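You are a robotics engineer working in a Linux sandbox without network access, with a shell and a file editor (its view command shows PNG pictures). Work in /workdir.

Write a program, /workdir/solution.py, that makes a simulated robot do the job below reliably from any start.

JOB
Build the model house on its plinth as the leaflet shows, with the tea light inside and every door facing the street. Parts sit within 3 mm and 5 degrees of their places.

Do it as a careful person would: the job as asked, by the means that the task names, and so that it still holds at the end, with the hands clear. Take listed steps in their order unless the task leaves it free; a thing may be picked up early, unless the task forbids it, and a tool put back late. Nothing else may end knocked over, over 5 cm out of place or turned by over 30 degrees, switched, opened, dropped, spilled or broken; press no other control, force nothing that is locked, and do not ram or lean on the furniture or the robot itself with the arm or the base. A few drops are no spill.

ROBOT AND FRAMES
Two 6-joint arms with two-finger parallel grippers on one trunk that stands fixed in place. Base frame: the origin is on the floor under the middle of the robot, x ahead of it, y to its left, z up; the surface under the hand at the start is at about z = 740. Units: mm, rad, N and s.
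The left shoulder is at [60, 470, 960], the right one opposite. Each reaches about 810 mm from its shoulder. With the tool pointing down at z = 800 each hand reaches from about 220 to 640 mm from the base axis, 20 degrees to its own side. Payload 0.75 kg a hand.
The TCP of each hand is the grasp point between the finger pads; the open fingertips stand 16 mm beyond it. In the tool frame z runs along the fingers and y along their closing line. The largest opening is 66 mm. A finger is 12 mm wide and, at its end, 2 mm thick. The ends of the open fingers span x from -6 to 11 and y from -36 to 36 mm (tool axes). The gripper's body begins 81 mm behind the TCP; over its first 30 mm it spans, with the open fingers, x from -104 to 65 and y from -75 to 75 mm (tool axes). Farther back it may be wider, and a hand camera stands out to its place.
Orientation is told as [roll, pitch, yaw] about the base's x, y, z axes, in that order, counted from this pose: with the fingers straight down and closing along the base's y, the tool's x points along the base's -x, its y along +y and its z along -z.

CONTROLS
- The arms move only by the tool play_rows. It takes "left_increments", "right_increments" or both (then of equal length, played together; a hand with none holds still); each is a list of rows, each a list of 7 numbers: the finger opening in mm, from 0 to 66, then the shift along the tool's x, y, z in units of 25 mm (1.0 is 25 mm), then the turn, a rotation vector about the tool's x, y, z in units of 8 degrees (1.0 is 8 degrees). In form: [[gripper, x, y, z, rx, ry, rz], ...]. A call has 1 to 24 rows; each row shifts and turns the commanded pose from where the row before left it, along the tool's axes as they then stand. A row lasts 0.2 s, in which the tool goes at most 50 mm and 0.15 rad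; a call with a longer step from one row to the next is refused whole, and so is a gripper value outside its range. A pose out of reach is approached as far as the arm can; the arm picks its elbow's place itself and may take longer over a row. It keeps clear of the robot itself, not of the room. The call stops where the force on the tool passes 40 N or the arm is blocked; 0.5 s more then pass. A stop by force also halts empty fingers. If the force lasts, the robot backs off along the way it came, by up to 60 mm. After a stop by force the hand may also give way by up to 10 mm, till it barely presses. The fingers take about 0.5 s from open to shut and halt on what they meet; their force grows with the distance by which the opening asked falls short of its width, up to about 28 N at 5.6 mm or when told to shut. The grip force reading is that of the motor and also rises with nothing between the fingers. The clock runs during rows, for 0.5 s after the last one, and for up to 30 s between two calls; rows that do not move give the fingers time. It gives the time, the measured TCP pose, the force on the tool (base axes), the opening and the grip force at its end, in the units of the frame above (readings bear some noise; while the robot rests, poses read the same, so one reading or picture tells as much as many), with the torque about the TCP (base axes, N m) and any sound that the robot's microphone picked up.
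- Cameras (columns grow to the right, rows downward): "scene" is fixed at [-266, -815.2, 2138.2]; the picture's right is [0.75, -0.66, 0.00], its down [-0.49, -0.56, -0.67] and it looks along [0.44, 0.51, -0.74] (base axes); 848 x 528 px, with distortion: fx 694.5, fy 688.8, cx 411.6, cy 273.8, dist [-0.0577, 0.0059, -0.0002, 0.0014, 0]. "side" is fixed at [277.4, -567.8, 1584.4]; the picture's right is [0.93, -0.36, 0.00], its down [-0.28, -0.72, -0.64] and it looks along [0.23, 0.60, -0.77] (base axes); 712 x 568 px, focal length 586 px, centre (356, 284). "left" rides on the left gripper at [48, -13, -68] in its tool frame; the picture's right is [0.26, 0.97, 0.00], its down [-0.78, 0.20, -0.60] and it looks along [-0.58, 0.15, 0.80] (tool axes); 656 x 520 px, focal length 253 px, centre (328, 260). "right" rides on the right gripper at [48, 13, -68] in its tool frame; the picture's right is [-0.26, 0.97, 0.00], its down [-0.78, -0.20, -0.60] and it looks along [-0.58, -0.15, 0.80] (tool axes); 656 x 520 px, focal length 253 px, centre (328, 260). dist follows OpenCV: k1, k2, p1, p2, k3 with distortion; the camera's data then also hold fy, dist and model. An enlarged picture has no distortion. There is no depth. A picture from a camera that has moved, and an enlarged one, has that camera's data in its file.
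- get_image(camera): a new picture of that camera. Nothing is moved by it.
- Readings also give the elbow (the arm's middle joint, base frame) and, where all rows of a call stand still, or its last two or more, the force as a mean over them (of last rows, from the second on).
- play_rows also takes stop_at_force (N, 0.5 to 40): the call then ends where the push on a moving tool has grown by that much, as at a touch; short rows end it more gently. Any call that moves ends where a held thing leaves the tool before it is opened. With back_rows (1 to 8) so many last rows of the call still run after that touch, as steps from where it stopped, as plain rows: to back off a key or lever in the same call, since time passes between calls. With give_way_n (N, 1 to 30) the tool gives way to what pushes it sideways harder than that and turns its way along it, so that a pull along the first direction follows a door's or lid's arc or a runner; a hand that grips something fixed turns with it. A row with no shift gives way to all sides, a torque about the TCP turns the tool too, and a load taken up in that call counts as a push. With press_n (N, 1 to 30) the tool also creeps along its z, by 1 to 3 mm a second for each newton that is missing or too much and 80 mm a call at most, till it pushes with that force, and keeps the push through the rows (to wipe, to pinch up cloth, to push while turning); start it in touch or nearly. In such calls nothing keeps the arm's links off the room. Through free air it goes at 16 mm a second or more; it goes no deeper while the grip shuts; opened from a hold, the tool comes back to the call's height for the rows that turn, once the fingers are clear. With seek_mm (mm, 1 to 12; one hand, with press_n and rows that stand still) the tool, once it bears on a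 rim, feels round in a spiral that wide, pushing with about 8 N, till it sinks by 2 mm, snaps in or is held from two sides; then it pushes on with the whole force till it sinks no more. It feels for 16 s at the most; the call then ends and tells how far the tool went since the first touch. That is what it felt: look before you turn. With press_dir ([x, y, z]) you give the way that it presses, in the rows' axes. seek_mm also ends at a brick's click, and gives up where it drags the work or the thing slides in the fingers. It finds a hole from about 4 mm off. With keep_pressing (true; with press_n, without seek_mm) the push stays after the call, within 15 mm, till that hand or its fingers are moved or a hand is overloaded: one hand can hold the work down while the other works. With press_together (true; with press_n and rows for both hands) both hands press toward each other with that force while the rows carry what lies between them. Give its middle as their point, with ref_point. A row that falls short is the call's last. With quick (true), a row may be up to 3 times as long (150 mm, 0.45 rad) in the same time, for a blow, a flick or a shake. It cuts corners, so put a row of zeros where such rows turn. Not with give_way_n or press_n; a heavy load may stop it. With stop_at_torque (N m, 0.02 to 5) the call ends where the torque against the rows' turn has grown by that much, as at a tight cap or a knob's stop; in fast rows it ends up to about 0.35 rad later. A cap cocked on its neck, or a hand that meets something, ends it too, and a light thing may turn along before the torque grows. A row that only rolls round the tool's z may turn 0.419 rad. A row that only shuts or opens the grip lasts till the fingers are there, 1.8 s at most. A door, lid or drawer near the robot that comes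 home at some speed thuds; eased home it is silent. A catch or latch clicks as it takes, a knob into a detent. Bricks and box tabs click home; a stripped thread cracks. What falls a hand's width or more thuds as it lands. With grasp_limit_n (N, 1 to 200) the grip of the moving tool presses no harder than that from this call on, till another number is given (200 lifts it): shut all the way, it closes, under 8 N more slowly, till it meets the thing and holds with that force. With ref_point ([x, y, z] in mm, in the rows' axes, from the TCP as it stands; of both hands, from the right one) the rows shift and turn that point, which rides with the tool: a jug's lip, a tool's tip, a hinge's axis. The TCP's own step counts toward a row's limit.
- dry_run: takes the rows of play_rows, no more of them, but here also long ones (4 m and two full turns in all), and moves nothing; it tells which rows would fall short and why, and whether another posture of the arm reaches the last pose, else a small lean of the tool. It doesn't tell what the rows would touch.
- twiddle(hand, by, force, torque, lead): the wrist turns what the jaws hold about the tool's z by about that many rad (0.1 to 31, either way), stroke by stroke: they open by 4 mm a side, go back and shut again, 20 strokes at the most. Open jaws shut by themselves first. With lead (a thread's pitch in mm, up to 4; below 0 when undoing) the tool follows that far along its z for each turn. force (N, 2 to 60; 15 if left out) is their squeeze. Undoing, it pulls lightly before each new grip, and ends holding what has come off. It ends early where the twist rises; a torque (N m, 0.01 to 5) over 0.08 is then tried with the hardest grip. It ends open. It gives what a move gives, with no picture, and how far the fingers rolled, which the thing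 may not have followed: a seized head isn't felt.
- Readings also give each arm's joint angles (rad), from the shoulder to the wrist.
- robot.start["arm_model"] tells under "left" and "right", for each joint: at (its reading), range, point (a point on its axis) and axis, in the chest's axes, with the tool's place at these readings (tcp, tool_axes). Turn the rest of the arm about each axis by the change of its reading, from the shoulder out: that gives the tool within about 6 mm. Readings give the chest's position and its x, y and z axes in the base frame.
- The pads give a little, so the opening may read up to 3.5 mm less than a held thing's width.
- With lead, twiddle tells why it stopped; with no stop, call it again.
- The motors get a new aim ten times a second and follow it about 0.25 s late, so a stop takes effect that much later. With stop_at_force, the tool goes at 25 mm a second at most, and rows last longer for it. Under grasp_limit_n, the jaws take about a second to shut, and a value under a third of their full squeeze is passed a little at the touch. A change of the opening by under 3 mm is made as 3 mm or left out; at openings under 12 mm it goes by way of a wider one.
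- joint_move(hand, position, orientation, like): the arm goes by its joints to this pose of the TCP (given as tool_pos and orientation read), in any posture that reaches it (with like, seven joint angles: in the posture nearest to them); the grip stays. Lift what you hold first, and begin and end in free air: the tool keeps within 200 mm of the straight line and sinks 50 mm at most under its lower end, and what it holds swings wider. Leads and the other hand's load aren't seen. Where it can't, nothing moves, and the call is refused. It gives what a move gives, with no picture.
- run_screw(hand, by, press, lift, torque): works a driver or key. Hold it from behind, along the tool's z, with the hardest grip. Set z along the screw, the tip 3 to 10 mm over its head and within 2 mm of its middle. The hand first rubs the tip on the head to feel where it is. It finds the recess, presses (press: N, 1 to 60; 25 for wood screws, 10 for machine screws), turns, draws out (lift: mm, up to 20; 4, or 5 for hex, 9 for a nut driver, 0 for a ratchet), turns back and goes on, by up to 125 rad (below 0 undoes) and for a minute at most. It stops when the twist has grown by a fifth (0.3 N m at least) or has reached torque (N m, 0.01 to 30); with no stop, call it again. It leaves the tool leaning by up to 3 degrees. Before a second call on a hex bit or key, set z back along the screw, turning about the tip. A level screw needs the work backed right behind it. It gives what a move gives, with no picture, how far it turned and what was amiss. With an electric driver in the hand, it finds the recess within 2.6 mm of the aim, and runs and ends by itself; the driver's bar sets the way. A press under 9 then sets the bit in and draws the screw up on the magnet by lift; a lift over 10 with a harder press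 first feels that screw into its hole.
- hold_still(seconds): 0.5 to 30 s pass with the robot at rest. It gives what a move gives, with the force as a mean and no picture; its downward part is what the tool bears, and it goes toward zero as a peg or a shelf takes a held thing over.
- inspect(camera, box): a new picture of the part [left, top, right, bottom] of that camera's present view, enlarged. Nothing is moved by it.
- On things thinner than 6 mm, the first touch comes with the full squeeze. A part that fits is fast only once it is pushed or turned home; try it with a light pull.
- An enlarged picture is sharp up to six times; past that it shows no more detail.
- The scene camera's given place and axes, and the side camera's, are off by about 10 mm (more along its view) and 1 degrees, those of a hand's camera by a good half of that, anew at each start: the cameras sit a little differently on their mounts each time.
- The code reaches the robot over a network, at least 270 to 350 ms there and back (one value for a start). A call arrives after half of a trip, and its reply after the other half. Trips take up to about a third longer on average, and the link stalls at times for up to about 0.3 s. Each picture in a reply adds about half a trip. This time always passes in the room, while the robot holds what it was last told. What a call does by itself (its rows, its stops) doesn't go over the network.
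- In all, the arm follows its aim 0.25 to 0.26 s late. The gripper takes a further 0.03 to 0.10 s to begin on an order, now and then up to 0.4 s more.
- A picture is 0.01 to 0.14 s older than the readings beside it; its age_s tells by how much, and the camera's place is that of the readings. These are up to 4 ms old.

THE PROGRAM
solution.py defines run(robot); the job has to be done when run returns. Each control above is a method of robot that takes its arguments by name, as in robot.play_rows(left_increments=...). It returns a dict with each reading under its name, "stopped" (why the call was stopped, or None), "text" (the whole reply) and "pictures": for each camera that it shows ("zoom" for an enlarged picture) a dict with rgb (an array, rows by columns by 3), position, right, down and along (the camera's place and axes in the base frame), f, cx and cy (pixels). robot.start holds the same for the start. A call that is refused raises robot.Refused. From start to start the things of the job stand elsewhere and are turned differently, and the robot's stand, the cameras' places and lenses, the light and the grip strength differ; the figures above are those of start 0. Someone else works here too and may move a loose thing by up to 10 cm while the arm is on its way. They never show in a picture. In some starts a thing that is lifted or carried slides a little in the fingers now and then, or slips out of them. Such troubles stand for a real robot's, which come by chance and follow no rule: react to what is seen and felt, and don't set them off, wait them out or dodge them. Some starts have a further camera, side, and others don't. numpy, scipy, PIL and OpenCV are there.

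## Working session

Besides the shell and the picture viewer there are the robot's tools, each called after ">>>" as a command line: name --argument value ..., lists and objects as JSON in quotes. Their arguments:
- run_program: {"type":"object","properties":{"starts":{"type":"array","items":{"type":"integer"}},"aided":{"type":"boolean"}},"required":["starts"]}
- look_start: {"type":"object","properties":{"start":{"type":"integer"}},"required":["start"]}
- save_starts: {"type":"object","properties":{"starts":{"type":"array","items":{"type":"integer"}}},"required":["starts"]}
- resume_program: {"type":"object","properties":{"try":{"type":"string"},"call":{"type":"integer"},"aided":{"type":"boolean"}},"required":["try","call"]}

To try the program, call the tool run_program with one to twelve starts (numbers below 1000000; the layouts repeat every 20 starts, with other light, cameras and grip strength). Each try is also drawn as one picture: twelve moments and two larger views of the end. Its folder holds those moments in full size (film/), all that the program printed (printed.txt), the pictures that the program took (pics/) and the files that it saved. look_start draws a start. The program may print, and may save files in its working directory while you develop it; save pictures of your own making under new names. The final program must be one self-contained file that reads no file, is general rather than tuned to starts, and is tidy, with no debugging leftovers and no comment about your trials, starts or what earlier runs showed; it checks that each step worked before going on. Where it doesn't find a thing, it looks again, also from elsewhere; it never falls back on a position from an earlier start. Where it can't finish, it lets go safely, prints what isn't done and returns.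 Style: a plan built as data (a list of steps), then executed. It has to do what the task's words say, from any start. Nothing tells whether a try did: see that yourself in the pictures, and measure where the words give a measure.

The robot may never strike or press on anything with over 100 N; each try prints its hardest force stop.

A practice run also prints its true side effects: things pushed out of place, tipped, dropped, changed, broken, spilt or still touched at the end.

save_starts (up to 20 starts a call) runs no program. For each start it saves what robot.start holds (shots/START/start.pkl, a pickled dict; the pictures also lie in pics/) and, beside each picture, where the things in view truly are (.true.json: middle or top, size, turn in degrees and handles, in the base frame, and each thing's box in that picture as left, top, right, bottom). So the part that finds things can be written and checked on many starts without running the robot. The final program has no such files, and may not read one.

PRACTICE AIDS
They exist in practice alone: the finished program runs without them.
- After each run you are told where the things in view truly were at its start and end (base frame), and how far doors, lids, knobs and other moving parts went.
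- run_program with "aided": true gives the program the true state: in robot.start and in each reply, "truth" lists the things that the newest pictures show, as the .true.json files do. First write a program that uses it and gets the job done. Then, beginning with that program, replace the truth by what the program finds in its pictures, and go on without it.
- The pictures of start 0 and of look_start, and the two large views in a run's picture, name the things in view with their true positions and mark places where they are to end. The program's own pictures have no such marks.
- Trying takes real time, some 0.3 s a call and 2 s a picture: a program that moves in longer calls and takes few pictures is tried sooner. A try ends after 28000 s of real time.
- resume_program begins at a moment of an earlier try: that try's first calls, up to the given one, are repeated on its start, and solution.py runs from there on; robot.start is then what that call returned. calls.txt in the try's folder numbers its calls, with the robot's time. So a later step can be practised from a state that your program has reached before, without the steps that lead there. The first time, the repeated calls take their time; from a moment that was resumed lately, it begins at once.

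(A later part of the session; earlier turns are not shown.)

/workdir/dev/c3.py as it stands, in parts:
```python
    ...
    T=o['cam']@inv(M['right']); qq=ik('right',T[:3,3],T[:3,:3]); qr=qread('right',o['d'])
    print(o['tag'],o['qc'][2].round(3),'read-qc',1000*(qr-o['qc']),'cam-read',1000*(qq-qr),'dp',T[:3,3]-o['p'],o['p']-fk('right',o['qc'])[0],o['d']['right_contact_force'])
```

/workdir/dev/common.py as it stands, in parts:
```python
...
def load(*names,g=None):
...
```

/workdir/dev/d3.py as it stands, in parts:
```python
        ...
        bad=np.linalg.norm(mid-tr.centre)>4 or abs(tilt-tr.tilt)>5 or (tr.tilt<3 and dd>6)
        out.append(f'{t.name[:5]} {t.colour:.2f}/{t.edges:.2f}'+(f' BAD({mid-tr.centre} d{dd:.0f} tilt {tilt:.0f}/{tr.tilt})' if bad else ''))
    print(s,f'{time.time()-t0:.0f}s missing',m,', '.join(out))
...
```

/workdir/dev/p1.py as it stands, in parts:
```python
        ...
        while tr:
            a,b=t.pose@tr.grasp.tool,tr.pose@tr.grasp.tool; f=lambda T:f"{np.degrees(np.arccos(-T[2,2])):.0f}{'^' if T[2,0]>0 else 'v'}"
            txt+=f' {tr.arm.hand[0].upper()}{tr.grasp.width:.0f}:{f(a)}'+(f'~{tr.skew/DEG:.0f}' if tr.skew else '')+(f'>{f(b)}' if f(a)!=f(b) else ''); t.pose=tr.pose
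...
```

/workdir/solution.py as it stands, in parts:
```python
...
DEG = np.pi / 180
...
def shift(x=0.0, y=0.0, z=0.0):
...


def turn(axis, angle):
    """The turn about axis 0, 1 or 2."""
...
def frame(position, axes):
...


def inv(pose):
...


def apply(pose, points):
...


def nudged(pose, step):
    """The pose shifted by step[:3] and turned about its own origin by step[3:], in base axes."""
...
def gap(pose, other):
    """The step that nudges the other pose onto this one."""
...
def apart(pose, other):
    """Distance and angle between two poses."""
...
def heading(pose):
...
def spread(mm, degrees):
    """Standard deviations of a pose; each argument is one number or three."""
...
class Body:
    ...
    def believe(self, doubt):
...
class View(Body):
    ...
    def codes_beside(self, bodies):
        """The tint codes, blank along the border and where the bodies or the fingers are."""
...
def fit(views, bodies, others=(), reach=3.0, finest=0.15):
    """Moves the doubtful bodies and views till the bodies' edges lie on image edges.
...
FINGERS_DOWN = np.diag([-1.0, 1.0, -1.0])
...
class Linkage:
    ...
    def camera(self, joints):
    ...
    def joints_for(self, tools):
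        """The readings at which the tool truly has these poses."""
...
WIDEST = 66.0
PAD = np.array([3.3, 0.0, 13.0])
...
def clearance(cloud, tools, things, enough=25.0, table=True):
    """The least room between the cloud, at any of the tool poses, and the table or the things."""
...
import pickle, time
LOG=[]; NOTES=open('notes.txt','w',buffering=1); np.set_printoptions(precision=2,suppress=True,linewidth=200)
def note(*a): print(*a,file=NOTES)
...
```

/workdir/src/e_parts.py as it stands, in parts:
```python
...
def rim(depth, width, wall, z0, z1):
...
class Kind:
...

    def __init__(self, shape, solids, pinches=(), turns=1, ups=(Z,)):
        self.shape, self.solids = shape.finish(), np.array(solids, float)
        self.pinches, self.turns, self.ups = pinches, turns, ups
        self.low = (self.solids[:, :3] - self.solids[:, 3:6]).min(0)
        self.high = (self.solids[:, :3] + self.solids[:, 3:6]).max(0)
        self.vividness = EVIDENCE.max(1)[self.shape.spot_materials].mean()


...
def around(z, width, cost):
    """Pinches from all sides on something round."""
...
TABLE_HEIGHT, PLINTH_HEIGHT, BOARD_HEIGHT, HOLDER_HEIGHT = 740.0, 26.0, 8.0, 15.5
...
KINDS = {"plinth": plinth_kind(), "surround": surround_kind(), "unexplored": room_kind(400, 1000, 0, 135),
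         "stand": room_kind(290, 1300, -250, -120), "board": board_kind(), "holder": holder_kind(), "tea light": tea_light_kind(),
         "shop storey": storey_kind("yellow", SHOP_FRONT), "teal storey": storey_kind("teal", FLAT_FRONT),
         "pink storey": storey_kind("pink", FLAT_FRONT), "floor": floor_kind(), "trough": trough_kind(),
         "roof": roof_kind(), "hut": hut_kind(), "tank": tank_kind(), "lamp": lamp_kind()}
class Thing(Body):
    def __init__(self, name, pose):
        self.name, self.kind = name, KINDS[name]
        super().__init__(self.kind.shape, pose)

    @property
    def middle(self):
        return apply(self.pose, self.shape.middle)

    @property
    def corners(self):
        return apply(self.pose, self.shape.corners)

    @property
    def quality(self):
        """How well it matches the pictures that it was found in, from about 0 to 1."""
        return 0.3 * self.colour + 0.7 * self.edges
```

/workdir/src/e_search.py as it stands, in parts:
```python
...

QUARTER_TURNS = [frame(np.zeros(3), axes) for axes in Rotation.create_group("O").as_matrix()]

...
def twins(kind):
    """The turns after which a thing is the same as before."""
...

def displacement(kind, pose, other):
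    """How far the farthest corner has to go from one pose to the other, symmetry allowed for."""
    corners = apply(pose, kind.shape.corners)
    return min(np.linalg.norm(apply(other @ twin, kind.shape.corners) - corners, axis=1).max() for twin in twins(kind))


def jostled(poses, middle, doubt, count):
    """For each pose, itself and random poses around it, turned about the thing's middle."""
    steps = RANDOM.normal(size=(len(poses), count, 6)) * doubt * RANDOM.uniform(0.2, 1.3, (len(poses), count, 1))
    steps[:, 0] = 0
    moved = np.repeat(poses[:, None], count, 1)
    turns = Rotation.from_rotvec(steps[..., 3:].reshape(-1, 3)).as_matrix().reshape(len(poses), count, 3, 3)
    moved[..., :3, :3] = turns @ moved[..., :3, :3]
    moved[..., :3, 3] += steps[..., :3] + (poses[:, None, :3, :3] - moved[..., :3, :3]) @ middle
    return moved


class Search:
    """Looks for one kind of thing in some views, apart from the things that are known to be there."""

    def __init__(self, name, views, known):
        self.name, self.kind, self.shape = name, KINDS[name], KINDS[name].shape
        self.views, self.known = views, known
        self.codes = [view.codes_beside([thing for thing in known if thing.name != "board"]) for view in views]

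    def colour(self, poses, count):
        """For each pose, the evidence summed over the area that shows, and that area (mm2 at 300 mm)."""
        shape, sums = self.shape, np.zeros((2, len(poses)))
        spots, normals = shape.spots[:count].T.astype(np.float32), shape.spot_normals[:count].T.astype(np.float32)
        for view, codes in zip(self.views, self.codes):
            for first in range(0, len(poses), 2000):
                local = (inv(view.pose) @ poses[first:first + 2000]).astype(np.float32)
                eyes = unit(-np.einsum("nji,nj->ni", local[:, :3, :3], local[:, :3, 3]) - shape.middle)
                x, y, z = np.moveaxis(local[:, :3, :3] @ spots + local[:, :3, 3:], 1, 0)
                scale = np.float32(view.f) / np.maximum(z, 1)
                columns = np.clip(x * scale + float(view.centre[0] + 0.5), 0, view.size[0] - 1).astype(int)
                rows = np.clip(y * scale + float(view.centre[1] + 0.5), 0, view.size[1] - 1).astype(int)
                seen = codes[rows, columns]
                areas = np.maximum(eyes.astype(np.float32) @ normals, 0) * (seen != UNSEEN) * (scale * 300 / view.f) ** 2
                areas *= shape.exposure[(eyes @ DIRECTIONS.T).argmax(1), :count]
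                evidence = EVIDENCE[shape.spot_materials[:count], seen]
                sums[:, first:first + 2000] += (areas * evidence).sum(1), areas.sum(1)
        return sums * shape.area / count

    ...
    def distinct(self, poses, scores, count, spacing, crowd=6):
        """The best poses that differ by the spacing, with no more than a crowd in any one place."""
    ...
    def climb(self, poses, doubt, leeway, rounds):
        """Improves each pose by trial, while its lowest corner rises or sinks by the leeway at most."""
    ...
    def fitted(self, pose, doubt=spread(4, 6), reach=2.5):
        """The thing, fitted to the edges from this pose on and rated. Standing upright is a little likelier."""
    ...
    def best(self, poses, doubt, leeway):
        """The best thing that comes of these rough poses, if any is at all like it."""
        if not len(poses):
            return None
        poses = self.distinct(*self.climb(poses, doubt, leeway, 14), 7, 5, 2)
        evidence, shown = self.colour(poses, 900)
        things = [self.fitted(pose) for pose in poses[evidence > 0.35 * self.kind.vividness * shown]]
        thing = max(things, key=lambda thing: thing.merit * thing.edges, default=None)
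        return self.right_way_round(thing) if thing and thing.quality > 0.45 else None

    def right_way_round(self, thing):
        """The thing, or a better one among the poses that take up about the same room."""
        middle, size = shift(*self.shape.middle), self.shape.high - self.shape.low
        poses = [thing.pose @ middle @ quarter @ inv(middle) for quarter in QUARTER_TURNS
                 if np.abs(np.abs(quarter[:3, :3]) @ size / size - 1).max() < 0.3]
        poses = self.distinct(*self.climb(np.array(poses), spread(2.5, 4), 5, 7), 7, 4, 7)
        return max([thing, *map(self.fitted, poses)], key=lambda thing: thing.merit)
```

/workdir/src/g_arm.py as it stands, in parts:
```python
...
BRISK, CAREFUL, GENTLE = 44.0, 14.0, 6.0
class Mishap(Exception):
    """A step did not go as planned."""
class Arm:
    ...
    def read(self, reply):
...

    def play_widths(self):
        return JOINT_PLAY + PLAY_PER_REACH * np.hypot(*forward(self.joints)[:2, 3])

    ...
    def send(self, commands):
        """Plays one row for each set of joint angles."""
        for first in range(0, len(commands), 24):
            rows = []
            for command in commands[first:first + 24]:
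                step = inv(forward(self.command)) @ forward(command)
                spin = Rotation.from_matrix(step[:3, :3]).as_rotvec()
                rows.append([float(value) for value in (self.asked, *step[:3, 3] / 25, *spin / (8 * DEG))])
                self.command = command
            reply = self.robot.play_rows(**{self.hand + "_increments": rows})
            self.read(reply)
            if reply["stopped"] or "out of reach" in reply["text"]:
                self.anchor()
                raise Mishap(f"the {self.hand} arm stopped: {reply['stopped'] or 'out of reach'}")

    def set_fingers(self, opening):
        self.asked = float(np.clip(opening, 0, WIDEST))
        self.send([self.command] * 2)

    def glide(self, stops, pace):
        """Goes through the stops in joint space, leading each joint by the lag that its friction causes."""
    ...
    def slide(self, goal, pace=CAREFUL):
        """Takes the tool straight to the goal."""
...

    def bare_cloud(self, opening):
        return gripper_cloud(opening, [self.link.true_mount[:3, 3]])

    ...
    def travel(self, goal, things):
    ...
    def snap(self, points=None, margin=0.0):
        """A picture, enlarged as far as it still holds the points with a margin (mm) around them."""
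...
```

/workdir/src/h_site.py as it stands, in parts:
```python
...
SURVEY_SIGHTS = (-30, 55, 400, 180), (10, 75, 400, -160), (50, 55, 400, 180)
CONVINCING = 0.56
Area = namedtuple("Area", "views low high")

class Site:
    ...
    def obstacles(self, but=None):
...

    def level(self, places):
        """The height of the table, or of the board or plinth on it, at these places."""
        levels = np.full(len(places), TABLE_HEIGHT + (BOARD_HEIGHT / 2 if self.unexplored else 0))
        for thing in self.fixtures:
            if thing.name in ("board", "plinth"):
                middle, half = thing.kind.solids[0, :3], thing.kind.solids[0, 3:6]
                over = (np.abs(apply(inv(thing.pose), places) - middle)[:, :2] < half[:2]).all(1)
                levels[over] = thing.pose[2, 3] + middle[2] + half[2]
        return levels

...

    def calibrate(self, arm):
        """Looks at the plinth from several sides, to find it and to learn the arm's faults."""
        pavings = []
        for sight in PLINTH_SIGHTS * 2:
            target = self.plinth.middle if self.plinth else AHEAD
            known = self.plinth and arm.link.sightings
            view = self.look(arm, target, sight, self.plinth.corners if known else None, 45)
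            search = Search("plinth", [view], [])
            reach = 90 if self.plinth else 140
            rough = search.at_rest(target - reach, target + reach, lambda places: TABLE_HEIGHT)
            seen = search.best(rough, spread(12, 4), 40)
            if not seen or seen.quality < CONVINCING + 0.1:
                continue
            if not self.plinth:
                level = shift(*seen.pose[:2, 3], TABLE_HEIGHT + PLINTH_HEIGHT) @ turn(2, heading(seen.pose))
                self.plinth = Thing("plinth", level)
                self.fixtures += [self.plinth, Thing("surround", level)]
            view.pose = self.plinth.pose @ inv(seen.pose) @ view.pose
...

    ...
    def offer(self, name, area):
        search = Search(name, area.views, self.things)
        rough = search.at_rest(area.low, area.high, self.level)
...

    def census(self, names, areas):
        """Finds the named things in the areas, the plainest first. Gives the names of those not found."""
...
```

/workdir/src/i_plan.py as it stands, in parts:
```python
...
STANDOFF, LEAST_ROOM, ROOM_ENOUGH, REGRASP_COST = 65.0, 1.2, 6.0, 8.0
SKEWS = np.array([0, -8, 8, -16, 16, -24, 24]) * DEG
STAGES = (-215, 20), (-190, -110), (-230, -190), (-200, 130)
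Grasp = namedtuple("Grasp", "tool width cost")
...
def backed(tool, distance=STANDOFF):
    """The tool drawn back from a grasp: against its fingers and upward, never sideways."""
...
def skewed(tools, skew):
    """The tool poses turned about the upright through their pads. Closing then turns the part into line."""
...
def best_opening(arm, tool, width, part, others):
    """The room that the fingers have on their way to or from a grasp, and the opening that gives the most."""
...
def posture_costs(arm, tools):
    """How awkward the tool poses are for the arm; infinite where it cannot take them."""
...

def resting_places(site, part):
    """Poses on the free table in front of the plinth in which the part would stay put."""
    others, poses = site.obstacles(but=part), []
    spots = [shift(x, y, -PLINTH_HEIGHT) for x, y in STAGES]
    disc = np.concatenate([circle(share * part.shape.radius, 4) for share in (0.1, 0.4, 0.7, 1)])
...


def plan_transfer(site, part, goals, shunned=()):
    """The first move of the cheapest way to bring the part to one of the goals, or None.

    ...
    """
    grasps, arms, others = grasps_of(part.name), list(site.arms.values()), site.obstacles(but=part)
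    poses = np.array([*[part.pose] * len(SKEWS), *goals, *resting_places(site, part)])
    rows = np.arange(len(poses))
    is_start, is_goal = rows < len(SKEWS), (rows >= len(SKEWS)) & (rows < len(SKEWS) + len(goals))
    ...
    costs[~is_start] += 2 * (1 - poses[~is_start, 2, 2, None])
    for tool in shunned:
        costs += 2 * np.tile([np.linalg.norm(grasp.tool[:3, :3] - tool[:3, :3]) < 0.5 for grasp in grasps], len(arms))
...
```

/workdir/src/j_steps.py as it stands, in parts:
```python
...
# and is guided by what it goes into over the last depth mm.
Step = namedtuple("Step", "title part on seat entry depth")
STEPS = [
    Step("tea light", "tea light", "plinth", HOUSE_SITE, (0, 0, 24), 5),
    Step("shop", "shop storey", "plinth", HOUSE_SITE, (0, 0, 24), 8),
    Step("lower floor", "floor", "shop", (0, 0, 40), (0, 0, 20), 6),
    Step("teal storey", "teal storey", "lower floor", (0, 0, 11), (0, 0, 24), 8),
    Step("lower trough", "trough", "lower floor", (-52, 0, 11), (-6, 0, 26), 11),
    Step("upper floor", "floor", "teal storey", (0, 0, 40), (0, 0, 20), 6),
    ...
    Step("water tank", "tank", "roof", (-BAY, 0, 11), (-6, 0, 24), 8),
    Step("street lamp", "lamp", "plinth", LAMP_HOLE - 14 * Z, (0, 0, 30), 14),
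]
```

```bash
cd /workdir; python3 - <<'E'
p='src/e_search.py'; s=open(p).read()
old=s[s.index('    """Looks for one kind'):s.index("    def colour(")]
s=s.replace(old,'''    """Looks for one kind of thing in some views. Known things may hide it; what the claimed ones cover is not it."""

    def __init__(self, name, views, known=(), claimed=()):
        self.name, self.kind, self.shape = name, KINDS[name], KINDS[name].shape
        self.views, self.known = views, known
        self.codes = [view.codes_beside(claimed) for view in views]

''')
s=s.replace('''    def right_way_round(self, thing):
        """The thing, or a better one among the poses that take up about the same room."""''','''    def near(self, pose, doubt):
        """The thing at about this pose, else within the doubt of it, else None."""
        thing = self.fitted(pose, reach=3.5)
        if thing.quality < CONVINCING + 0.1:
            poses = jostled(pose[None], self.shape.middle, doubt, 1500)[0]
            poses = self.distinct(poses, self.colour(poses, 300)[0], 8, 4, 8)
            poses = self.distinct(*self.climb(poses, doubt / 3, 20, 12), 4, 2, 4)
            thing = max([thing, *map(self.fitted, poses)], key=lambda thing: thing.merit)
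        return thing if thing.quality > CONVINCING else None

    def right_way_round(self, thing, loyalty=1.0):
        """The thing, or a better one among the poses that take up about the same room."""''')
s=s.replace("        return max([thing, *map(self.fitted, poses)], key=lambda thing: thing.merit)\n","        rival = max(map(self.fitted, poses), key=lambda thing: thing.merit)\n        return rival if rival.merit > loyalty * thing.merit else thing\n")
s=s.replace("QUARTER_TURNS = ","CONVINCING = 0.56\nQUARTER_TURNS = ")
open(p,'w').write(s)
p='src/h_site.py'; s=open(p).read()
s=s.replace("CONVINCING = 0.56\n","").replace('Search("plinth", [view], [])','Search("plinth", [view])')
s=s.replace('''search = Search(name, area.views, self.things)''','''search = Search(name, area.views, self.things, [thing for thing in self.things if thing.name != "board"])''')
s=s.replace('''    def level(self, places):''','''    def search(self, part, *views):
        return Search(part.name, views, [thing for thing in self.things if thing is not part])

    def level(self, places):''')
s+='''
    def note_holder(self, lamp, views):
        """Adds the block that the lamp stands in. Its square shows how the lamp's hidden peg is turned."""
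        search, foot = Search("holder", views, self.things), shift(*lamp.pose[:3, 3] - 2 * Z)
        holder = max((search.fitted(foot @ turn(2, yaw * DEG), spread(0.7, (0.3, 0.3, 8)), 1.5)
                      for yaw in range(0, 90, 10)), key=lambda thing: thing.edges)
        lamp.pose = shift(*lamp.pose[:3, 3]) @ turn(2, heading(holder.pose))
        self.fixtures.append(holder)
'''
open(p,'w').write(s)
p='src/i_plan.py'; s=open(p).read()
s=s.replace("STAGES = (-215, 20), (-190, -110), (-230, -190), (-200, 130)","STAGES = (-205, 15), (-190, -105), (-200, 125), (-220, -205), (-220, 230), (-220, -305), (-220, 330)")
s=s.replace("def resting_places(site, part):","def resting_places(site, part, stages=STAGES):").replace("for x, y in STAGES]","for x, y in stages]")
s=s.replace('''def plan_transfer(site, part, goals, shunned=()):''','''def plan_transfer(site, part, goals, ignored=()):''')
s=s.replace('''list(site.arms.values()), site.obstacles(but=part)
''','''list(site.arms.values())
    others = [thing for thing in site.obstacles(but=part) if thing not in ignored]
''').replace("grasps, arms, others = grasps_of","grasps, arms = grasps_of").replace("for tool in shunned:","for tool in part.failed_grasps:")
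open(p,'w').write(s)
p='src/e_parts.py'; s=open(p).read()
s=s.replace("        self.name, self.kind = name, KINDS[name]\n","        self.name, self.kind, self.failed_grasps = name, KINDS[name], []\n")
open(p,'w').write(s)
p='src/g_arm.py'; s=open(p).read()
s=s.replace('''BRISK,''','''Load = namedtuple("Load", "thing grip width")
BRISK,''')
s=s.replace('''    def play_widths(self):''','''    @property
    def holding(self):
        return self.load is not None and max(0.6, self.load.width - 6) < self.opening < self.load.width + 5

    def play_widths(self):''')
open(p,'w').write(s)
E
cat > src/k_build.py <<'E'
# ----------------------------------------------------------------------------------------------
# Carrying the steps out
# ----------------------------------------------------------------------------------------------

TRIES_PER_STEP = 12


class Builder:
    def __init__(self, robot):
        self.arms = {hand: Arm(robot, hand) for hand in ("right", "left")}
        self.site = Site(self.arms)
        self.built, self.lost = {}, []
        self.working = self.arms["left"]

    # -- Looking around

    def park(self, arm):
        arm.travel(arm.link.joints_for(frame([330, arm.side * 330, 1020], FINGERS_DOWN)), self.site.obstacles())

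    def use(self, arm):
        """Clears the other arm away."""
        if self.working not in (arm, None):
            self.park(self.working)
        self.working = arm
        return arm

    def survey(self, middle, half):
        arm = self.use(self.arms["left" if middle[1] > self.site.plinth.middle[1] + 50 else "right"])
        return self.site.survey(arm, middle, half)

    def explore(self):
        site, areas = self.site, []
        for arm in self.arms.values():
            site.calibrate(self.use(arm))
            areas.append(self.survey(apply(site.plinth.pose, [15, arm.side * 255, -PLINTH_HEIGHT]), 185))
        self.built["plinth"] = site.plinth
        self.lost = [(name, None) for name in site.census([step.part for step in STEPS], areas)]
        for area in areas:
            site.census(["board"], [area])
        for lamp in site.parts:
            if lamp.name == "lamp" and lamp.pose[2, 2] > 0.98:
                site.note_holder(lamp, min(areas, key=lambda area: abs(area.low + area.high - 2 * lamp.middle)[1]).views)
        site.unexplored = []

    def lose(self, part):
        self.site.parts.remove(part)
        self.lost.append((part.name, part.middle))

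    def seek_lost(self):
        """Looks for the lost parts where they were last, then all over the table."""
        plinth = self.site.plinth
        places = [(np.array([*last[:2], TABLE_HEIGHT]), 140) for _, last in self.lost if last is not None]
        places += [(apply(plinth.pose, [x, y, -PLINTH_HEIGHT]), 170)
                   for x, y in ((0, 0), (-180, -120), (15, -270), (-180, 120), (15, 270))]
        for middle, half in places:
            if self.lost:
                missing = self.site.census([name for name, _ in self.lost], [self.survey(middle, half)])
                self.lost = [(name, None) for name in missing]

    # -- Picking up

    def pick(self, part, transfer):
        """Grasps and lifts the part. Gives False if a close look shows that it does not lie as was thought."""
        arm, grasp, site = self.use(transfer.arm), transfer.grasp, self.site
        arm.asked = WIDEST
        arm.travel(arm.link.joints_for(backed(skewed(part.pose @ grasp.tool, transfer.skew))), site.obstacles())
        thought = part.pose
        if not self.look_closely(arm, part):
            self.lose(part)
            return False
        if displacement(part.kind, part.pose, thought) > 10:
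            return False
        tool = skewed(part.pose @ grasp.tool, transfer.skew)
        room, arm.asked = best_opening(arm, tool, grasp.width, part, site.obstacles(but=part))
        if room < LEAST_ROOM / 2:
            return False
        arm.slide(backed(tool, 22))
        arm.settle(tool, min(room / 2, 1.5))
        arm.set_fingers(0)
        arm.load = Load(part, inv(skewed(arm.tool, -transfer.skew)) @ part.pose, grasp.width)
        site.parts.remove(part)
        if arm.holding:
            arm.slide(shift(z=40) @ arm.tool)
        if not arm.holding:
            part.failed_grasps.append(grasp.tool)
            raise Mishap(f"the {part.name} was not caught")
        return True

    def look_closely(self, arm, part):
        """Corrects the part's pose from a picture. Gives False if it is not there."""
        search = self.site.search(part, arm.snap(part.corners, 25))
        seen = search.near(part.pose, spread(8, 12))
        if seen:
            part.pose = nearest_twin(part.kind, search.right_way_round(seen, 1.04).pose, part.pose)
        return bool(seen)

    # -- Putting down

    def look_in_hand(self, arm, around=()):
        """Corrects the grip from a picture of the held part and of the things around."""
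        part, grip, _ = arm.load
        part.pose = arm.tool @ grip
        view = arm.snap(np.concatenate([part.corners, *(thing.corners for thing in around)]), 10)
        seen = self.site.search(part, view).near(part.pose, spread(6, 15)) if arm.holding else None
        if not seen:
            raise Mishap(f"the {part.name} is not seen in the hand")
        part.pose = nearest_twin(part.kind, seen.pose, part.pose)
        arm.load = arm.load._replace(grip=inv(arm.link.tool(view.joints)) @ part.pose)
        return view

    def bring(self, arm, pose):
        """Takes the held part over this pose, and straight down to it."""
        part, grip, _ = arm.load
        below = [thing.corners[:, 2].max() for thing in self.site.things if thing.name != "surround"
                 and np.linalg.norm((thing.middle - pose[:3, 3])[:2]) < 90]
        rise = max(0, max(below, default=0) + 15 - pose[2, 3])
        arm.travel(arm.link.joints_for(shift(z=rise + 8) @ pose @ inv(grip)), self.site.obstacles())
        arm.slide(pose @ inv(grip))

    def let_go(self, arm):
        """Opens the fingers as far as there is room, and draws back."""
        part, grip, width = arm.load
        part.pose = arm.tool @ grip
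        arm.load = None
        arm.set_fingers(best_opening(arm, arm.tool, width, part, self.site.obstacles())[1])
        self.site.parts.append(part)
        away = backed(arm.tool)
        arm.glide(arm.link.joints_for(np.array([backed(arm.tool, 20), away])), CAREFUL)
        return part

    def set_down(self, arm, pose):
        self.bring(arm, shift(z=22) @ pose)
        self.look_in_hand(arm)
        arm.lower(pose, [7], 3)
        arm.press(pose, 0.5)
        self.let_go(arm)

    def seat(self, arm, step, twin):
        """Puts the held part in its place, looking afresh and trying again if it meets a rim."""
        support = self.built[step.on]
        for attempt in range(4):
            entry = shift(*step.entry) @ shift(*step.seat) @ twin
            if attempt:
                arm.slide(shift(z=step.entry[2] + 6) @ support.pose @ shift(*step.seat) @ twin @ inv(arm.load.grip))
                arm.slide(support.pose @ entry @ inv(arm.load.grip))
            else:
                self.bring(arm, support.pose @ entry)
            view = self.look_in_hand(arm, [support])
            goal = self.as_reached(arm, view, support) @ shift(*step.seat) @ twin
            if arm.lower(goal, [step.depth + 7, step.depth + 2.5], 0.6) and arm.press(goal, step.push) < 3:
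                break
        else:
            raise Mishap(f"the {step.title} does not go in")
        self.let_go(arm)

    def as_reached(self, arm, view, support):
        """Where the support is by the arm's own reckoning, going by the view of it and of all that is built."""
        reckoned, held = view.pose, arm.load.thing
        loose = support is not self.site.plinth
        support.believe(spread((0.6, 0.6, 0.1), (0.1, 0.1, 0.6)) if loose else None)
        for reach in 2.0, 0.7:
            view.believe(spread(1.0, 0.2))
            view.expected = reckoned
            held.pose = view.pose @ inv(arm.link.true_mount) @ arm.load.grip
            fit([view], list(self.built.values()), [held], reach, 0.2)
        return reckoned @ inv(view.pose) @ support.believe(None).pose

    def check_seated(self, arm, step, part):
        """Looks at the part; if it sits in its place, it counts as built."""
        if not self.look_closely(arm, part):
            self.lose(part)
            return False
        goal = self.built[step.on].pose @ shift(*step.seat)
        off = gap(nearest_twin(part.kind, part.pose, goal), goal)
        if np.linalg.norm(off[:3]) > 2.4 or np.linalg.norm(off[3:5]) > 3 * DEG or abs(off[5]) > step.slack * DEG:
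            return False
        part.pose = nudged(goal, np.clip(off, -spread(0.5, 0.7), spread(0.5, 0.7)) * [1, 1, 0, 0, 0, 1])
        self.built[step.title] = part
        return True

    # -- One step

    def loose_parts(self):
        return [part for part in self.site.parts if part not in self.built.values()]

    def next_move(self, step):
        """The part to move next for this step, and how: the step's own, or one that is in its way."""
        site, goal = self.site, self.built[step.on].pose @ shift(*step.seat)
        goals, loose = [goal @ twin for twin in twins(KINDS[step.part])], self.loose_parts()
        for ignored in (), loose:
            plans = [(part, plan_transfer(site, part, goals, ignored)) for part in loose if part.name == step.part]
            part, transfer = min(plans, key=lambda plan: plan[1].cost if plan[1] else np.inf)
            if transfer and not ignored:
                return part, transfer
        if transfer:
            tools = [skewed(part.pose @ transfer.grasp.tool, transfer.skew), transfer.pose @ transfer.grasp.tool]
            cloud = transfer.arm.bare_cloud(transfer.grasp.width + 10)
            rooms = {other: clearance(cloud, [*tools, *map(backed, tools)], [other], table=False)
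                     for other in loose if other is not part}
            for other in sorted(rooms, key=rooms.get):
                aside = plan_transfer(site, other, resting_places(site, other, STAGES[::-1]))
                if aside and rooms[other] < ROOM_ENOUGH:
                    return other, aside._replace(final=False)
        raise Mishap(f"no way is found to move the {step.part}")

    def advance(self, step):
        """Makes one move toward the step."""
        if not any(part.name == step.part for part in self.loose_parts()):
            self.seek_lost()
            if not any(part.name == step.part for part in self.loose_parts()):
                raise Mishap(f"the {step.part} is not found")
        part, transfer = self.next_move(step)
        goal = self.built[step.on].pose @ shift(*step.seat)
        if not self.pick(part, transfer):
            return
        if transfer.final:
            self.seat(transfer.arm, step, inv(goal) @ transfer.pose)
            self.check_seated(transfer.arm, step, part)
        else:
            self.set_down(transfer.arm, transfer.pose)

    def recover(self):
        """After a mishap: puts down what is still held, or gives it up for lost, and lifts the hand."""
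        arm = self.working
        if arm.holding:
            part, grip, _ = arm.load
            arm.slide(shift(z=35) @ arm.tool)
            poses = np.array(resting_places(self.site, part))
            pose = poses[(posture_costs(arm, poses @ inv(grip)) - 2 * poses[:, 2, 2]).argmin()]
            self.bring(arm, shift(z=22) @ pose)
            arm.lower(pose, [7], 3)
            arm.press(pose, 0.5)
            self.let_go(arm)
        elif arm.load:
            part, grip, width = arm.load
            part.pose, arm.load = arm.tool @ grip, None
            self.lost.append((part.name, part.middle))
            arm.set_fingers(width + 8)
            arm.slide(backed(arm.tool))
        else:
            arm.slide(backed(arm.tool, 40))

    def carry_out(self, step):
        for _ in range(TRIES_PER_STEP):
            try:
                self.advance(step)
            except Mishap as mishap:
                print(f"{step.title}: {mishap}")
                self.recover()
            if step.title in self.built:
                return
        raise Mishap(f"the {step.title} could not be put in place")


def run(robot):
    builder = Builder(robot)
    try:
        builder.explore()
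        for step in STEPS:
            builder.carry_out(step)
    except Mishap as mishap:
        print(f"Stopped: {mishap}.")
    builder.use(None)
    undone = [step.title for step in STEPS if step.title not in builder.built]
    print(f"Not done: {', '.join(undone)}." if undone else "The house is built.")
E
python3 - <<'E'
p='/workdir/src/g_arm.py'; s=open(p).read()
s=s.replace('''    def bare_cloud(''','''    def settle(self, goal, tolerance):
        """Brings the tool to the goal, correcting till it is within the tolerance (twice that in height)."""
        self.slide(shift(z=3) @ goal, GENTLE)
        for _ in range(4):
            self.slide(goal, GENTLE)
            if np.linalg.norm(gap(goal, self.tool)[:3] * [1, 1, 0.5]) < tolerance:
                break

    def offset(self, pose):
        """Where the held part is, counted from this pose."""
        return (self.tool @ self.load.grip - pose)[:3, 3]

    def lower(self, pose, heights, tolerance):
        """Brings the held part down to the heights over this pose, and there into line with it.

        It goes only downward, since the shoulder's play is widest when it turns back.
        """
        goal = pose @ inv(self.load.grip)
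        for height in heights:
            self.slide(shift(z=min(height, self.offset(pose)[2])) @ goal, GENTLE)
        for _ in range(5):
            off = self.offset(pose)
            if np.hypot(*off[:2]) < tolerance:
                break
            self.slide(shift(z=off[2]) @ goal, GENTLE)
        return np.hypot(*self.offset(pose)[:2]) < 3 * tolerance

    def press(self, pose, push):
        """Lowers the held part to the pose, aiming deeper by the push (mm). Gives the height that is left."""
        lag, height = self.lag.copy(), self.offset(pose)[2]
        for _ in range(4):
            self.slide(shift(z=max(-push, height - 6)) @ pose @ inv(self.load.grip), GENTLE)
            before, height = height, self.offset(pose)[2]
            if height < 1.2 + max(0, -push) or before - height < 0.3:
                break
        now = self.joints - self.command
        self.lag = np.array([np.minimum(lag[0], now), np.maximum(lag[1], now)])
        return height

    def bare_cloud(''')
open(p,'w').write(s)
p='/workdir/src/e_search.py'; s=open(p).read()
s=s.replace('''def displacement(kind, pose, other):''','''def nearest_twin(kind, pose, other):
    """Of the poses that are the same for this kind, the one nearest to the other. A round thing takes any turn."""
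    if kind.turns > 12:
        return pose @ turn(2, heading(inv(pose) @ other))
    return min((pose @ twin for twin in twins(kind)), key=lambda twin: apart(twin, other)[1])


def displacement(kind, pose, other):''')
old=s[s.index("    corners = apply(pose, kind.shape.corners)\n"):s.index("def jostled")]
s=s.replace(old,'''    moved = apply(nearest_twin(kind, pose, other), kind.shape.corners) - apply(other, kind.shape.corners)
    return np.linalg.norm(moved, axis=1).max()


''')
open(p,'w').write(s)
p='/workdir/src/j_steps.py'; s=open(p).read()
s=s.replace('"title part on seat entry depth")','"title part on seat entry depth push slack", defaults=(1.0, 3.5))').replace("(-6, 0, 26), 11)","(-6, 0, 26), 11, push=-1.0)").replace("(0, 0, 30), 14)","(0, 0, 30), 14, slack=45)")
open(p,'w').write(s)
E
cat > dev/log.py <<'E'
import pickle, time, traceback, json
NOTES=open('notes.txt','w',buffering=1); np.set_printoptions(precision=1,suppress=True,linewidth=250)
LOGF=open('log.pkl','wb'); ST=dict(n=0,clock=0,pending=None,b=None,truth=None,view=0,quiet=0)
def note(*a): print(f"[{ST['n']} {ST['clock']:.0f}s]",*a,file=NOTES)
def pack(v): return dict(pic=dict(rgb=v.rgb,f=v.f,cx=v.centre[0]+.5,cy=v.centre[1]+.5),pose=v.pose,seats=[s for _,s in v.screens],paving=v.paving,joints=v.joints)
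def six(g): return f"{g[:3]} {g[3:]/DEG}"
def flush():
    if ST['pending']:
        v,d=ST['pending']; b=ST['b']; ST['pending']=None
        held=[a.load.thing for a in b.arms.values() if a.load]
        d.update(after=[(t.name,t.pose) for t in b.site.things+held],pose_after=v.pose); pickle.dump(d,LOGF); LOGF.flush()
class Spy:
    def __init__(s,r): s.r=r; s.start=r.start
    def __getattr__(s,n):
        def call(**k):
            flush(); rep=getattr(s.r,n)(**k); ST['n']+=1; ST['clock']=rep.get('clock',ST['clock']); ST['truth']=rep.get('truth'); ST['reply']=rep
            if rep.get('stopped') or 'out of reach' in rep['text']: note('STOP',rep.get('stopped'),rep['text'][:500].replace('\n',' '))
            elif 'sound' in rep['text'] or 'heard' in rep['text']: note('SOUND',[l for l in rep['text'].split('\n') if 'sound' in l or 'heard' in l])
            return rep
        return call
def hook(cls,name,after,before=None):
    f=getattr(cls,name)
    def g(self,*a,**k):
        pre=before(self,*a,**k) if before else None; r=f(self,*a,**k); after(self,r,pre,*a,**k); return r
    setattr(cls,name,g)
def _snap(arm,v,pre,*a,**k):
    b=ST['b']; held=[x.load.thing for x in b.arms.values() if x.load]; ST['view']+=1
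    ST['pending']=v,dict(pack(v),i=ST['view'],n=ST['n'],hand=arm.hand,before=[(t.name,t.pose) for t in b.site.things+held],truth=ST['truth'],faults=arm.link.faults,held=bool(held))
hook(Arm,'snap',_snap)
hook(Builder,'__init__',lambda s,r,p,*a: ST.update(b=s))
hook(Site,'calibrate',lambda s,r,p,a: note('cal',a.hand,np.array([apart(c,a.link.camera(q))[0] for q,c,w in a.link.sightings])))
def W(): return shift(548,-22,766)@inv(ST['b'].site.plinth.pose)
def where(t): P=W()@t.pose; return f"{apply(P,t.shape.middle)} y{heading(P)/DEG:.0f} t{np.degrees(np.arccos(np.clip(P[2,2],-1,1))):.0f}"
def _census(s,r,pre,names,areas):
    for t in s.things:
        if t not in pre: note('  found',t.name,where(t),f'{t.colour:.2f}/{t.edges:.2f}')
    if r: note('  MISSING',r)
hook(Site,'census',_census,lambda s,*a: s.things)
def _move(s,r,pre,step):
    t,tr=r; f=lambda T:f"{np.degrees(np.arccos(-T[2,2])):.0f}{'^' if T[2,0]>0 else 'v'}"
    note('PLAN',step.title,':',t.name,where(t),tr.arm.hand,f'w{tr.grasp.width} at',(tr.grasp.tool@[*PAD,1])[:3],f(t.pose@tr.grasp.tool),f(tr.pose@tr.grasp.tool),f'skew {tr.skew/DEG:.0f} cost {tr.cost:.0f}','FINAL' if tr.final else (W()@tr.pose)[:3,3])
hook(Builder,'next_move',_move)
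hook(Search,'near',lambda s,r,p,pose,d: note(f" view{ST['view']}",s.name,f'{r.colour:.2f}/{r.edges:.2f} moved '+six(gap(nearest_twin(s.kind,r.pose,pose),pose)) if r else 'NOT SEEN'))
hook(Search,'right_way_round',lambda s,r,p,t,l=1: l>1 and r is not t and note('  TURNED',six(gap(r.pose,t.pose)),r.merit/t.merit))
def _slide(a,r,pre,goal,pace=CAREFUL):
    if pace==GENTLE:
        g=a.load.grip if a.load else np.eye(4); note('   slide',gap(goal@g,pre@g)[:3],'miss',six(gap(a.tool@g,goal@g)),'F',ST['reply'][a.hand+'_contact_force'],'lag',(a.joints-a.command)*1e3)
hook(Arm,'slide',_slide,lambda a,*x,**k:a.tool)
hook(Arm,'set_fingers',lambda a,r,p,o: note('  fingers',round(o,1),'->',a.opening))
hook(Arm,'press',lambda a,r,p,pose,push: note('  pressed',a.offset(pose)))
hook(Builder,'as_reached',lambda s,r,p,arm,v,sup: note('  support',six(gap(sup.pose,p)),'reckoned',six(gap(r,sup.pose))),lambda s,arm,v,sup:sup.pose)
def _seated(s,r,pre,arm,step,part): note(' SEATED' if r else ' NOT SEATED',step.title)
hook(Builder,'check_seated',_seated)
_print=print
def print(*a,**k):
    if not k: note('PRINT',*a)
    _print(*a,**k)
_run=run
def run(robot):
    t=time.process_time()
    try: _run(Spy(robot))
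    except Exception as e: note(traceback.format_exc()); _print('CRASH',repr(e)[:200])
    flush(); note('cpu',time.process_time()-t)
E
python3 dev/build.py log.py; python3 -c "exec(open('/workdir/solution.py').read().split('import pickle')[0])" && echo ok
```

```text
ok
```

>>> run_program --starts '[0,10]' --aided true

```text
start 0: the program ran to its end; ended at 975 s after 296 calls; force stops 1, the hardest at 53 N; side effects: none; picture: runs/009_start0/film.png
truly, at the start (base frame, mm): tea light middle [468.0, 336.0, 766.0], turned 155.0 degrees; shop storey middle [574.0, 116.0, 771.0], turned -90.0 degrees; teal storey middle [603.0, 218.0, 771.0], turned -90.0 degrees; pink storey middle [654.0, 324.0, 771.0], turned -67.0 degrees; flower trough middle [494.0, 228.0, 763.0], turned -146.0 degrees; flower trough middle [530.0, 332.0, 763.0], turned -127.0 degrees; balcony floor middle [601.0, -172.0, 760.0], turned -90.0 degrees; balcony floor middle [601.0, -262.0, 760.0], turned -90.0 degrees; roof terrace middle [513.0, -350.0, 758.0], turned -90.0 degrees; stair hut middle [467.0, -161.0, 770.0], turned 15.0 degrees; water tank middle [488.0, -262.0, 769.0], turned -90.0 degrees; street lamp middle [623.0, -347.0, 811.0], turned -90.0 degrees; storey board middle [558.0, 218.0, 744.0], turned -90.0 degrees; street plinth middle [548.0, -22.0, 757.0], turned -90.0 degrees; balcony board middle [558.0, -262.0, 752.0], turned -90.0 degrees; orange t-shirt middle [559.0, 506.0, 772.0], its own corners (two of the hem, then the upper outer ends) [[563.0, 427.0, 741.0], [555.0, 499.0, 741.0], [657.0, 555.0, 741.0], [482.0, 451.0, 741.0]], the middle of its top edge [581.0, 590.0, 745.0], 20% lying open
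truly, at the end (base frame, mm): tea light middle [570.0, -22.0, 784.0], turned 51.0 degrees; shop storey middle [570.0, -22.0, 789.0], turned -91.0 degrees; teal storey middle [571.0, -22.0, 840.0], turned -91.0 degrees; pink storey middle [654.0, 324.0, 771.0], turned -67.0 degrees; flower trough middle [519.0, -21.0, 832.0], turned 88.0 degrees; flower trough middle [320.0, 97.0, 763.0], turned 20.0 degrees; balcony floor middle [601.0, -172.0, 760.0], turned -90.0 degrees; balcony floor middle [558.0, -22.0, 817.0], turned -91.0 degrees; roof terrace middle [513.0, -350.0, 758.0], turned -90.0 degrees; stair hut middle [467.0, -161.0, 770.0], turned 15.0 degrees; water tank middle [488.0, -262.0, 769.0], turned -90.0 degrees; street lamp middle [623.0, -347.0, 811.0], turned -90.0 degrees; balcony board middle [558.0, -262.0, 752.0], turned -90.0 degrees; orange t-shirt middle [559.0, 506.0, 772.0], its own corners (two of the hem, then the upper outer ends) [[563.0, 427.0, 741.0], [555.0, 499.0, 741.0], [657.0, 555.0, 741.0], [482.0, 451.0, 741.0]], the middle of its top edge [581.0, 590.0, 745.0], 20% lying open; checked napkin middle [573.0, -484.0, 765.0], its own corners [[550.0, -581.0, 761.0], [614.0, -478.0, 740.0], [524.0, -388.0, 740.0], [470.0, -527.0, 741.0]], 24% lying open; storey board middle [558.0, 218.0, 744.0], turned -90.0 degrees
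lower trough: the left arm stopped: out of reach
lower trough: the left arm stopped: stopped in row 2 (left hand): the force on the tool passed its limit at 53 N (the readings are from after the stop); the commanded pose is now the measured one
lower trough: no way is found to move the trough
lower trough: no way is found to move the trough
lower trough: no way is found to move the trough
lower trough: no way is found to move the trough
lower trough: no way is found to move the trough
lower trough: no way is found to move the trough
lower trough: no way is found to move the trough
lower trough: no way is found to move the trough
Stopped: the lower trough could not be put in place.
Not done: lower trough, upper floor, pink storey, upper trough, roof, stair hut, water tank, street lamp.

start 10: the program ran to its end; ended at 1271 s after 581 calls; force stops 0; side effects: house lamp is still touched; picture: runs/009_start10/film.png
truly, at the start (base frame, mm): tea light middle [497.0, 106.0, 766.0], turned -129.0 degrees; shop storey middle [594.0, 146.0, 771.0], turned -23.0 degrees; teal storey middle [591.0, 242.0, 771.0], turned -80.0 degrees; pink storey middle [599.0, 353.0, 771.0], turned 138.0 degrees; flower trough middle [465.0, 229.0, 763.0], turned -112.0 degrees; flower trough middle [459.0, 349.0, 763.0], turned 81.0 degrees; balcony floor middle [571.0, -153.0, 760.0], turned 59.0 degrees; balcony floor middle [601.0, -262.0, 760.0], turned -90.0 degrees; roof terrace middle [513.0, -350.0, 758.0], turned -90.0 degrees; stair hut middle [461.0, -195.0, 770.0], turned 18.0 degrees; water tank middle [488.0, -262.0, 769.0], turned -90.0 degrees; street lamp middle [623.0, -347.0, 811.0], turned -90.0 degrees; street plinth middle [548.0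, -22.0, 757.0], turned -90.0 degrees; storey board middle [547.0, 235.0, 744.0], turned -80.0 degrees; balcony board middle [558.0, -262.0, 752.0], turned -90.0 degrees
truly, at the end (base frame, mm): tea light middle [571.0, -22.0, 784.0], turned 176.0 degrees; shop storey middle [570.0, -22.0, 789.0], turned -90.0 degrees; teal storey middle [571.0, -22.0, 840.0], turned -91.0 degrees; pink storey middle [571.0, -22.0, 891.0], turned -92.0 degrees; flower trough middle [519.0, -20.0, 832.0], turned 89.0 degrees; flower trough middle [519.0, -19.0, 883.0], turned -92.0 degrees; balcony floor middle [559.0, -21.0, 868.0], turned -92.0 degrees; balcony floor middle [558.0, -22.0, 817.0], turned -91.0 degrees; roof terrace middle [571.0, -22.0, 917.0], turned -92.0 degrees; stair hut middle [592.0, -22.0, 940.0], turned -92.0 degrees; water tank middle [551.0, -21.0, 940.0], turned -92.0 degrees; street lamp middle [321.0, -332.0, 1028.0], turned 107.0 degrees; balcony board middle [557.0, -263.0, 752.0], turned -90.0 degrees; checked napkin middle [573.0, -484.0, 764.0], its own corners [[554.0, -579.0, 753.0], [615.0, -478.0, 740.0], [523.0, -388.0, 740.0], [471.0, -527.0, 741.0]], 24% lying open; storey board middle [547.0, 235.0, 744.0], turned -80.0 degrees; orange t-shirt middle [559.0, 506.0, 772.0], its own corners (two of the hem, then the upper outer ends) [[563.0, 427.0, 741.0], [555.0, 499.0, 741.0], [657.0, 555.0, 741.0], [482.0, 451.0, 741.0]], the middle of its top edge [581.0, 590.0, 745.0], 20% lying open
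street lamp: the lamp is not seen in the hand
Stopped: the right arm stopped: out of reach.
Not done: street lamp.
```

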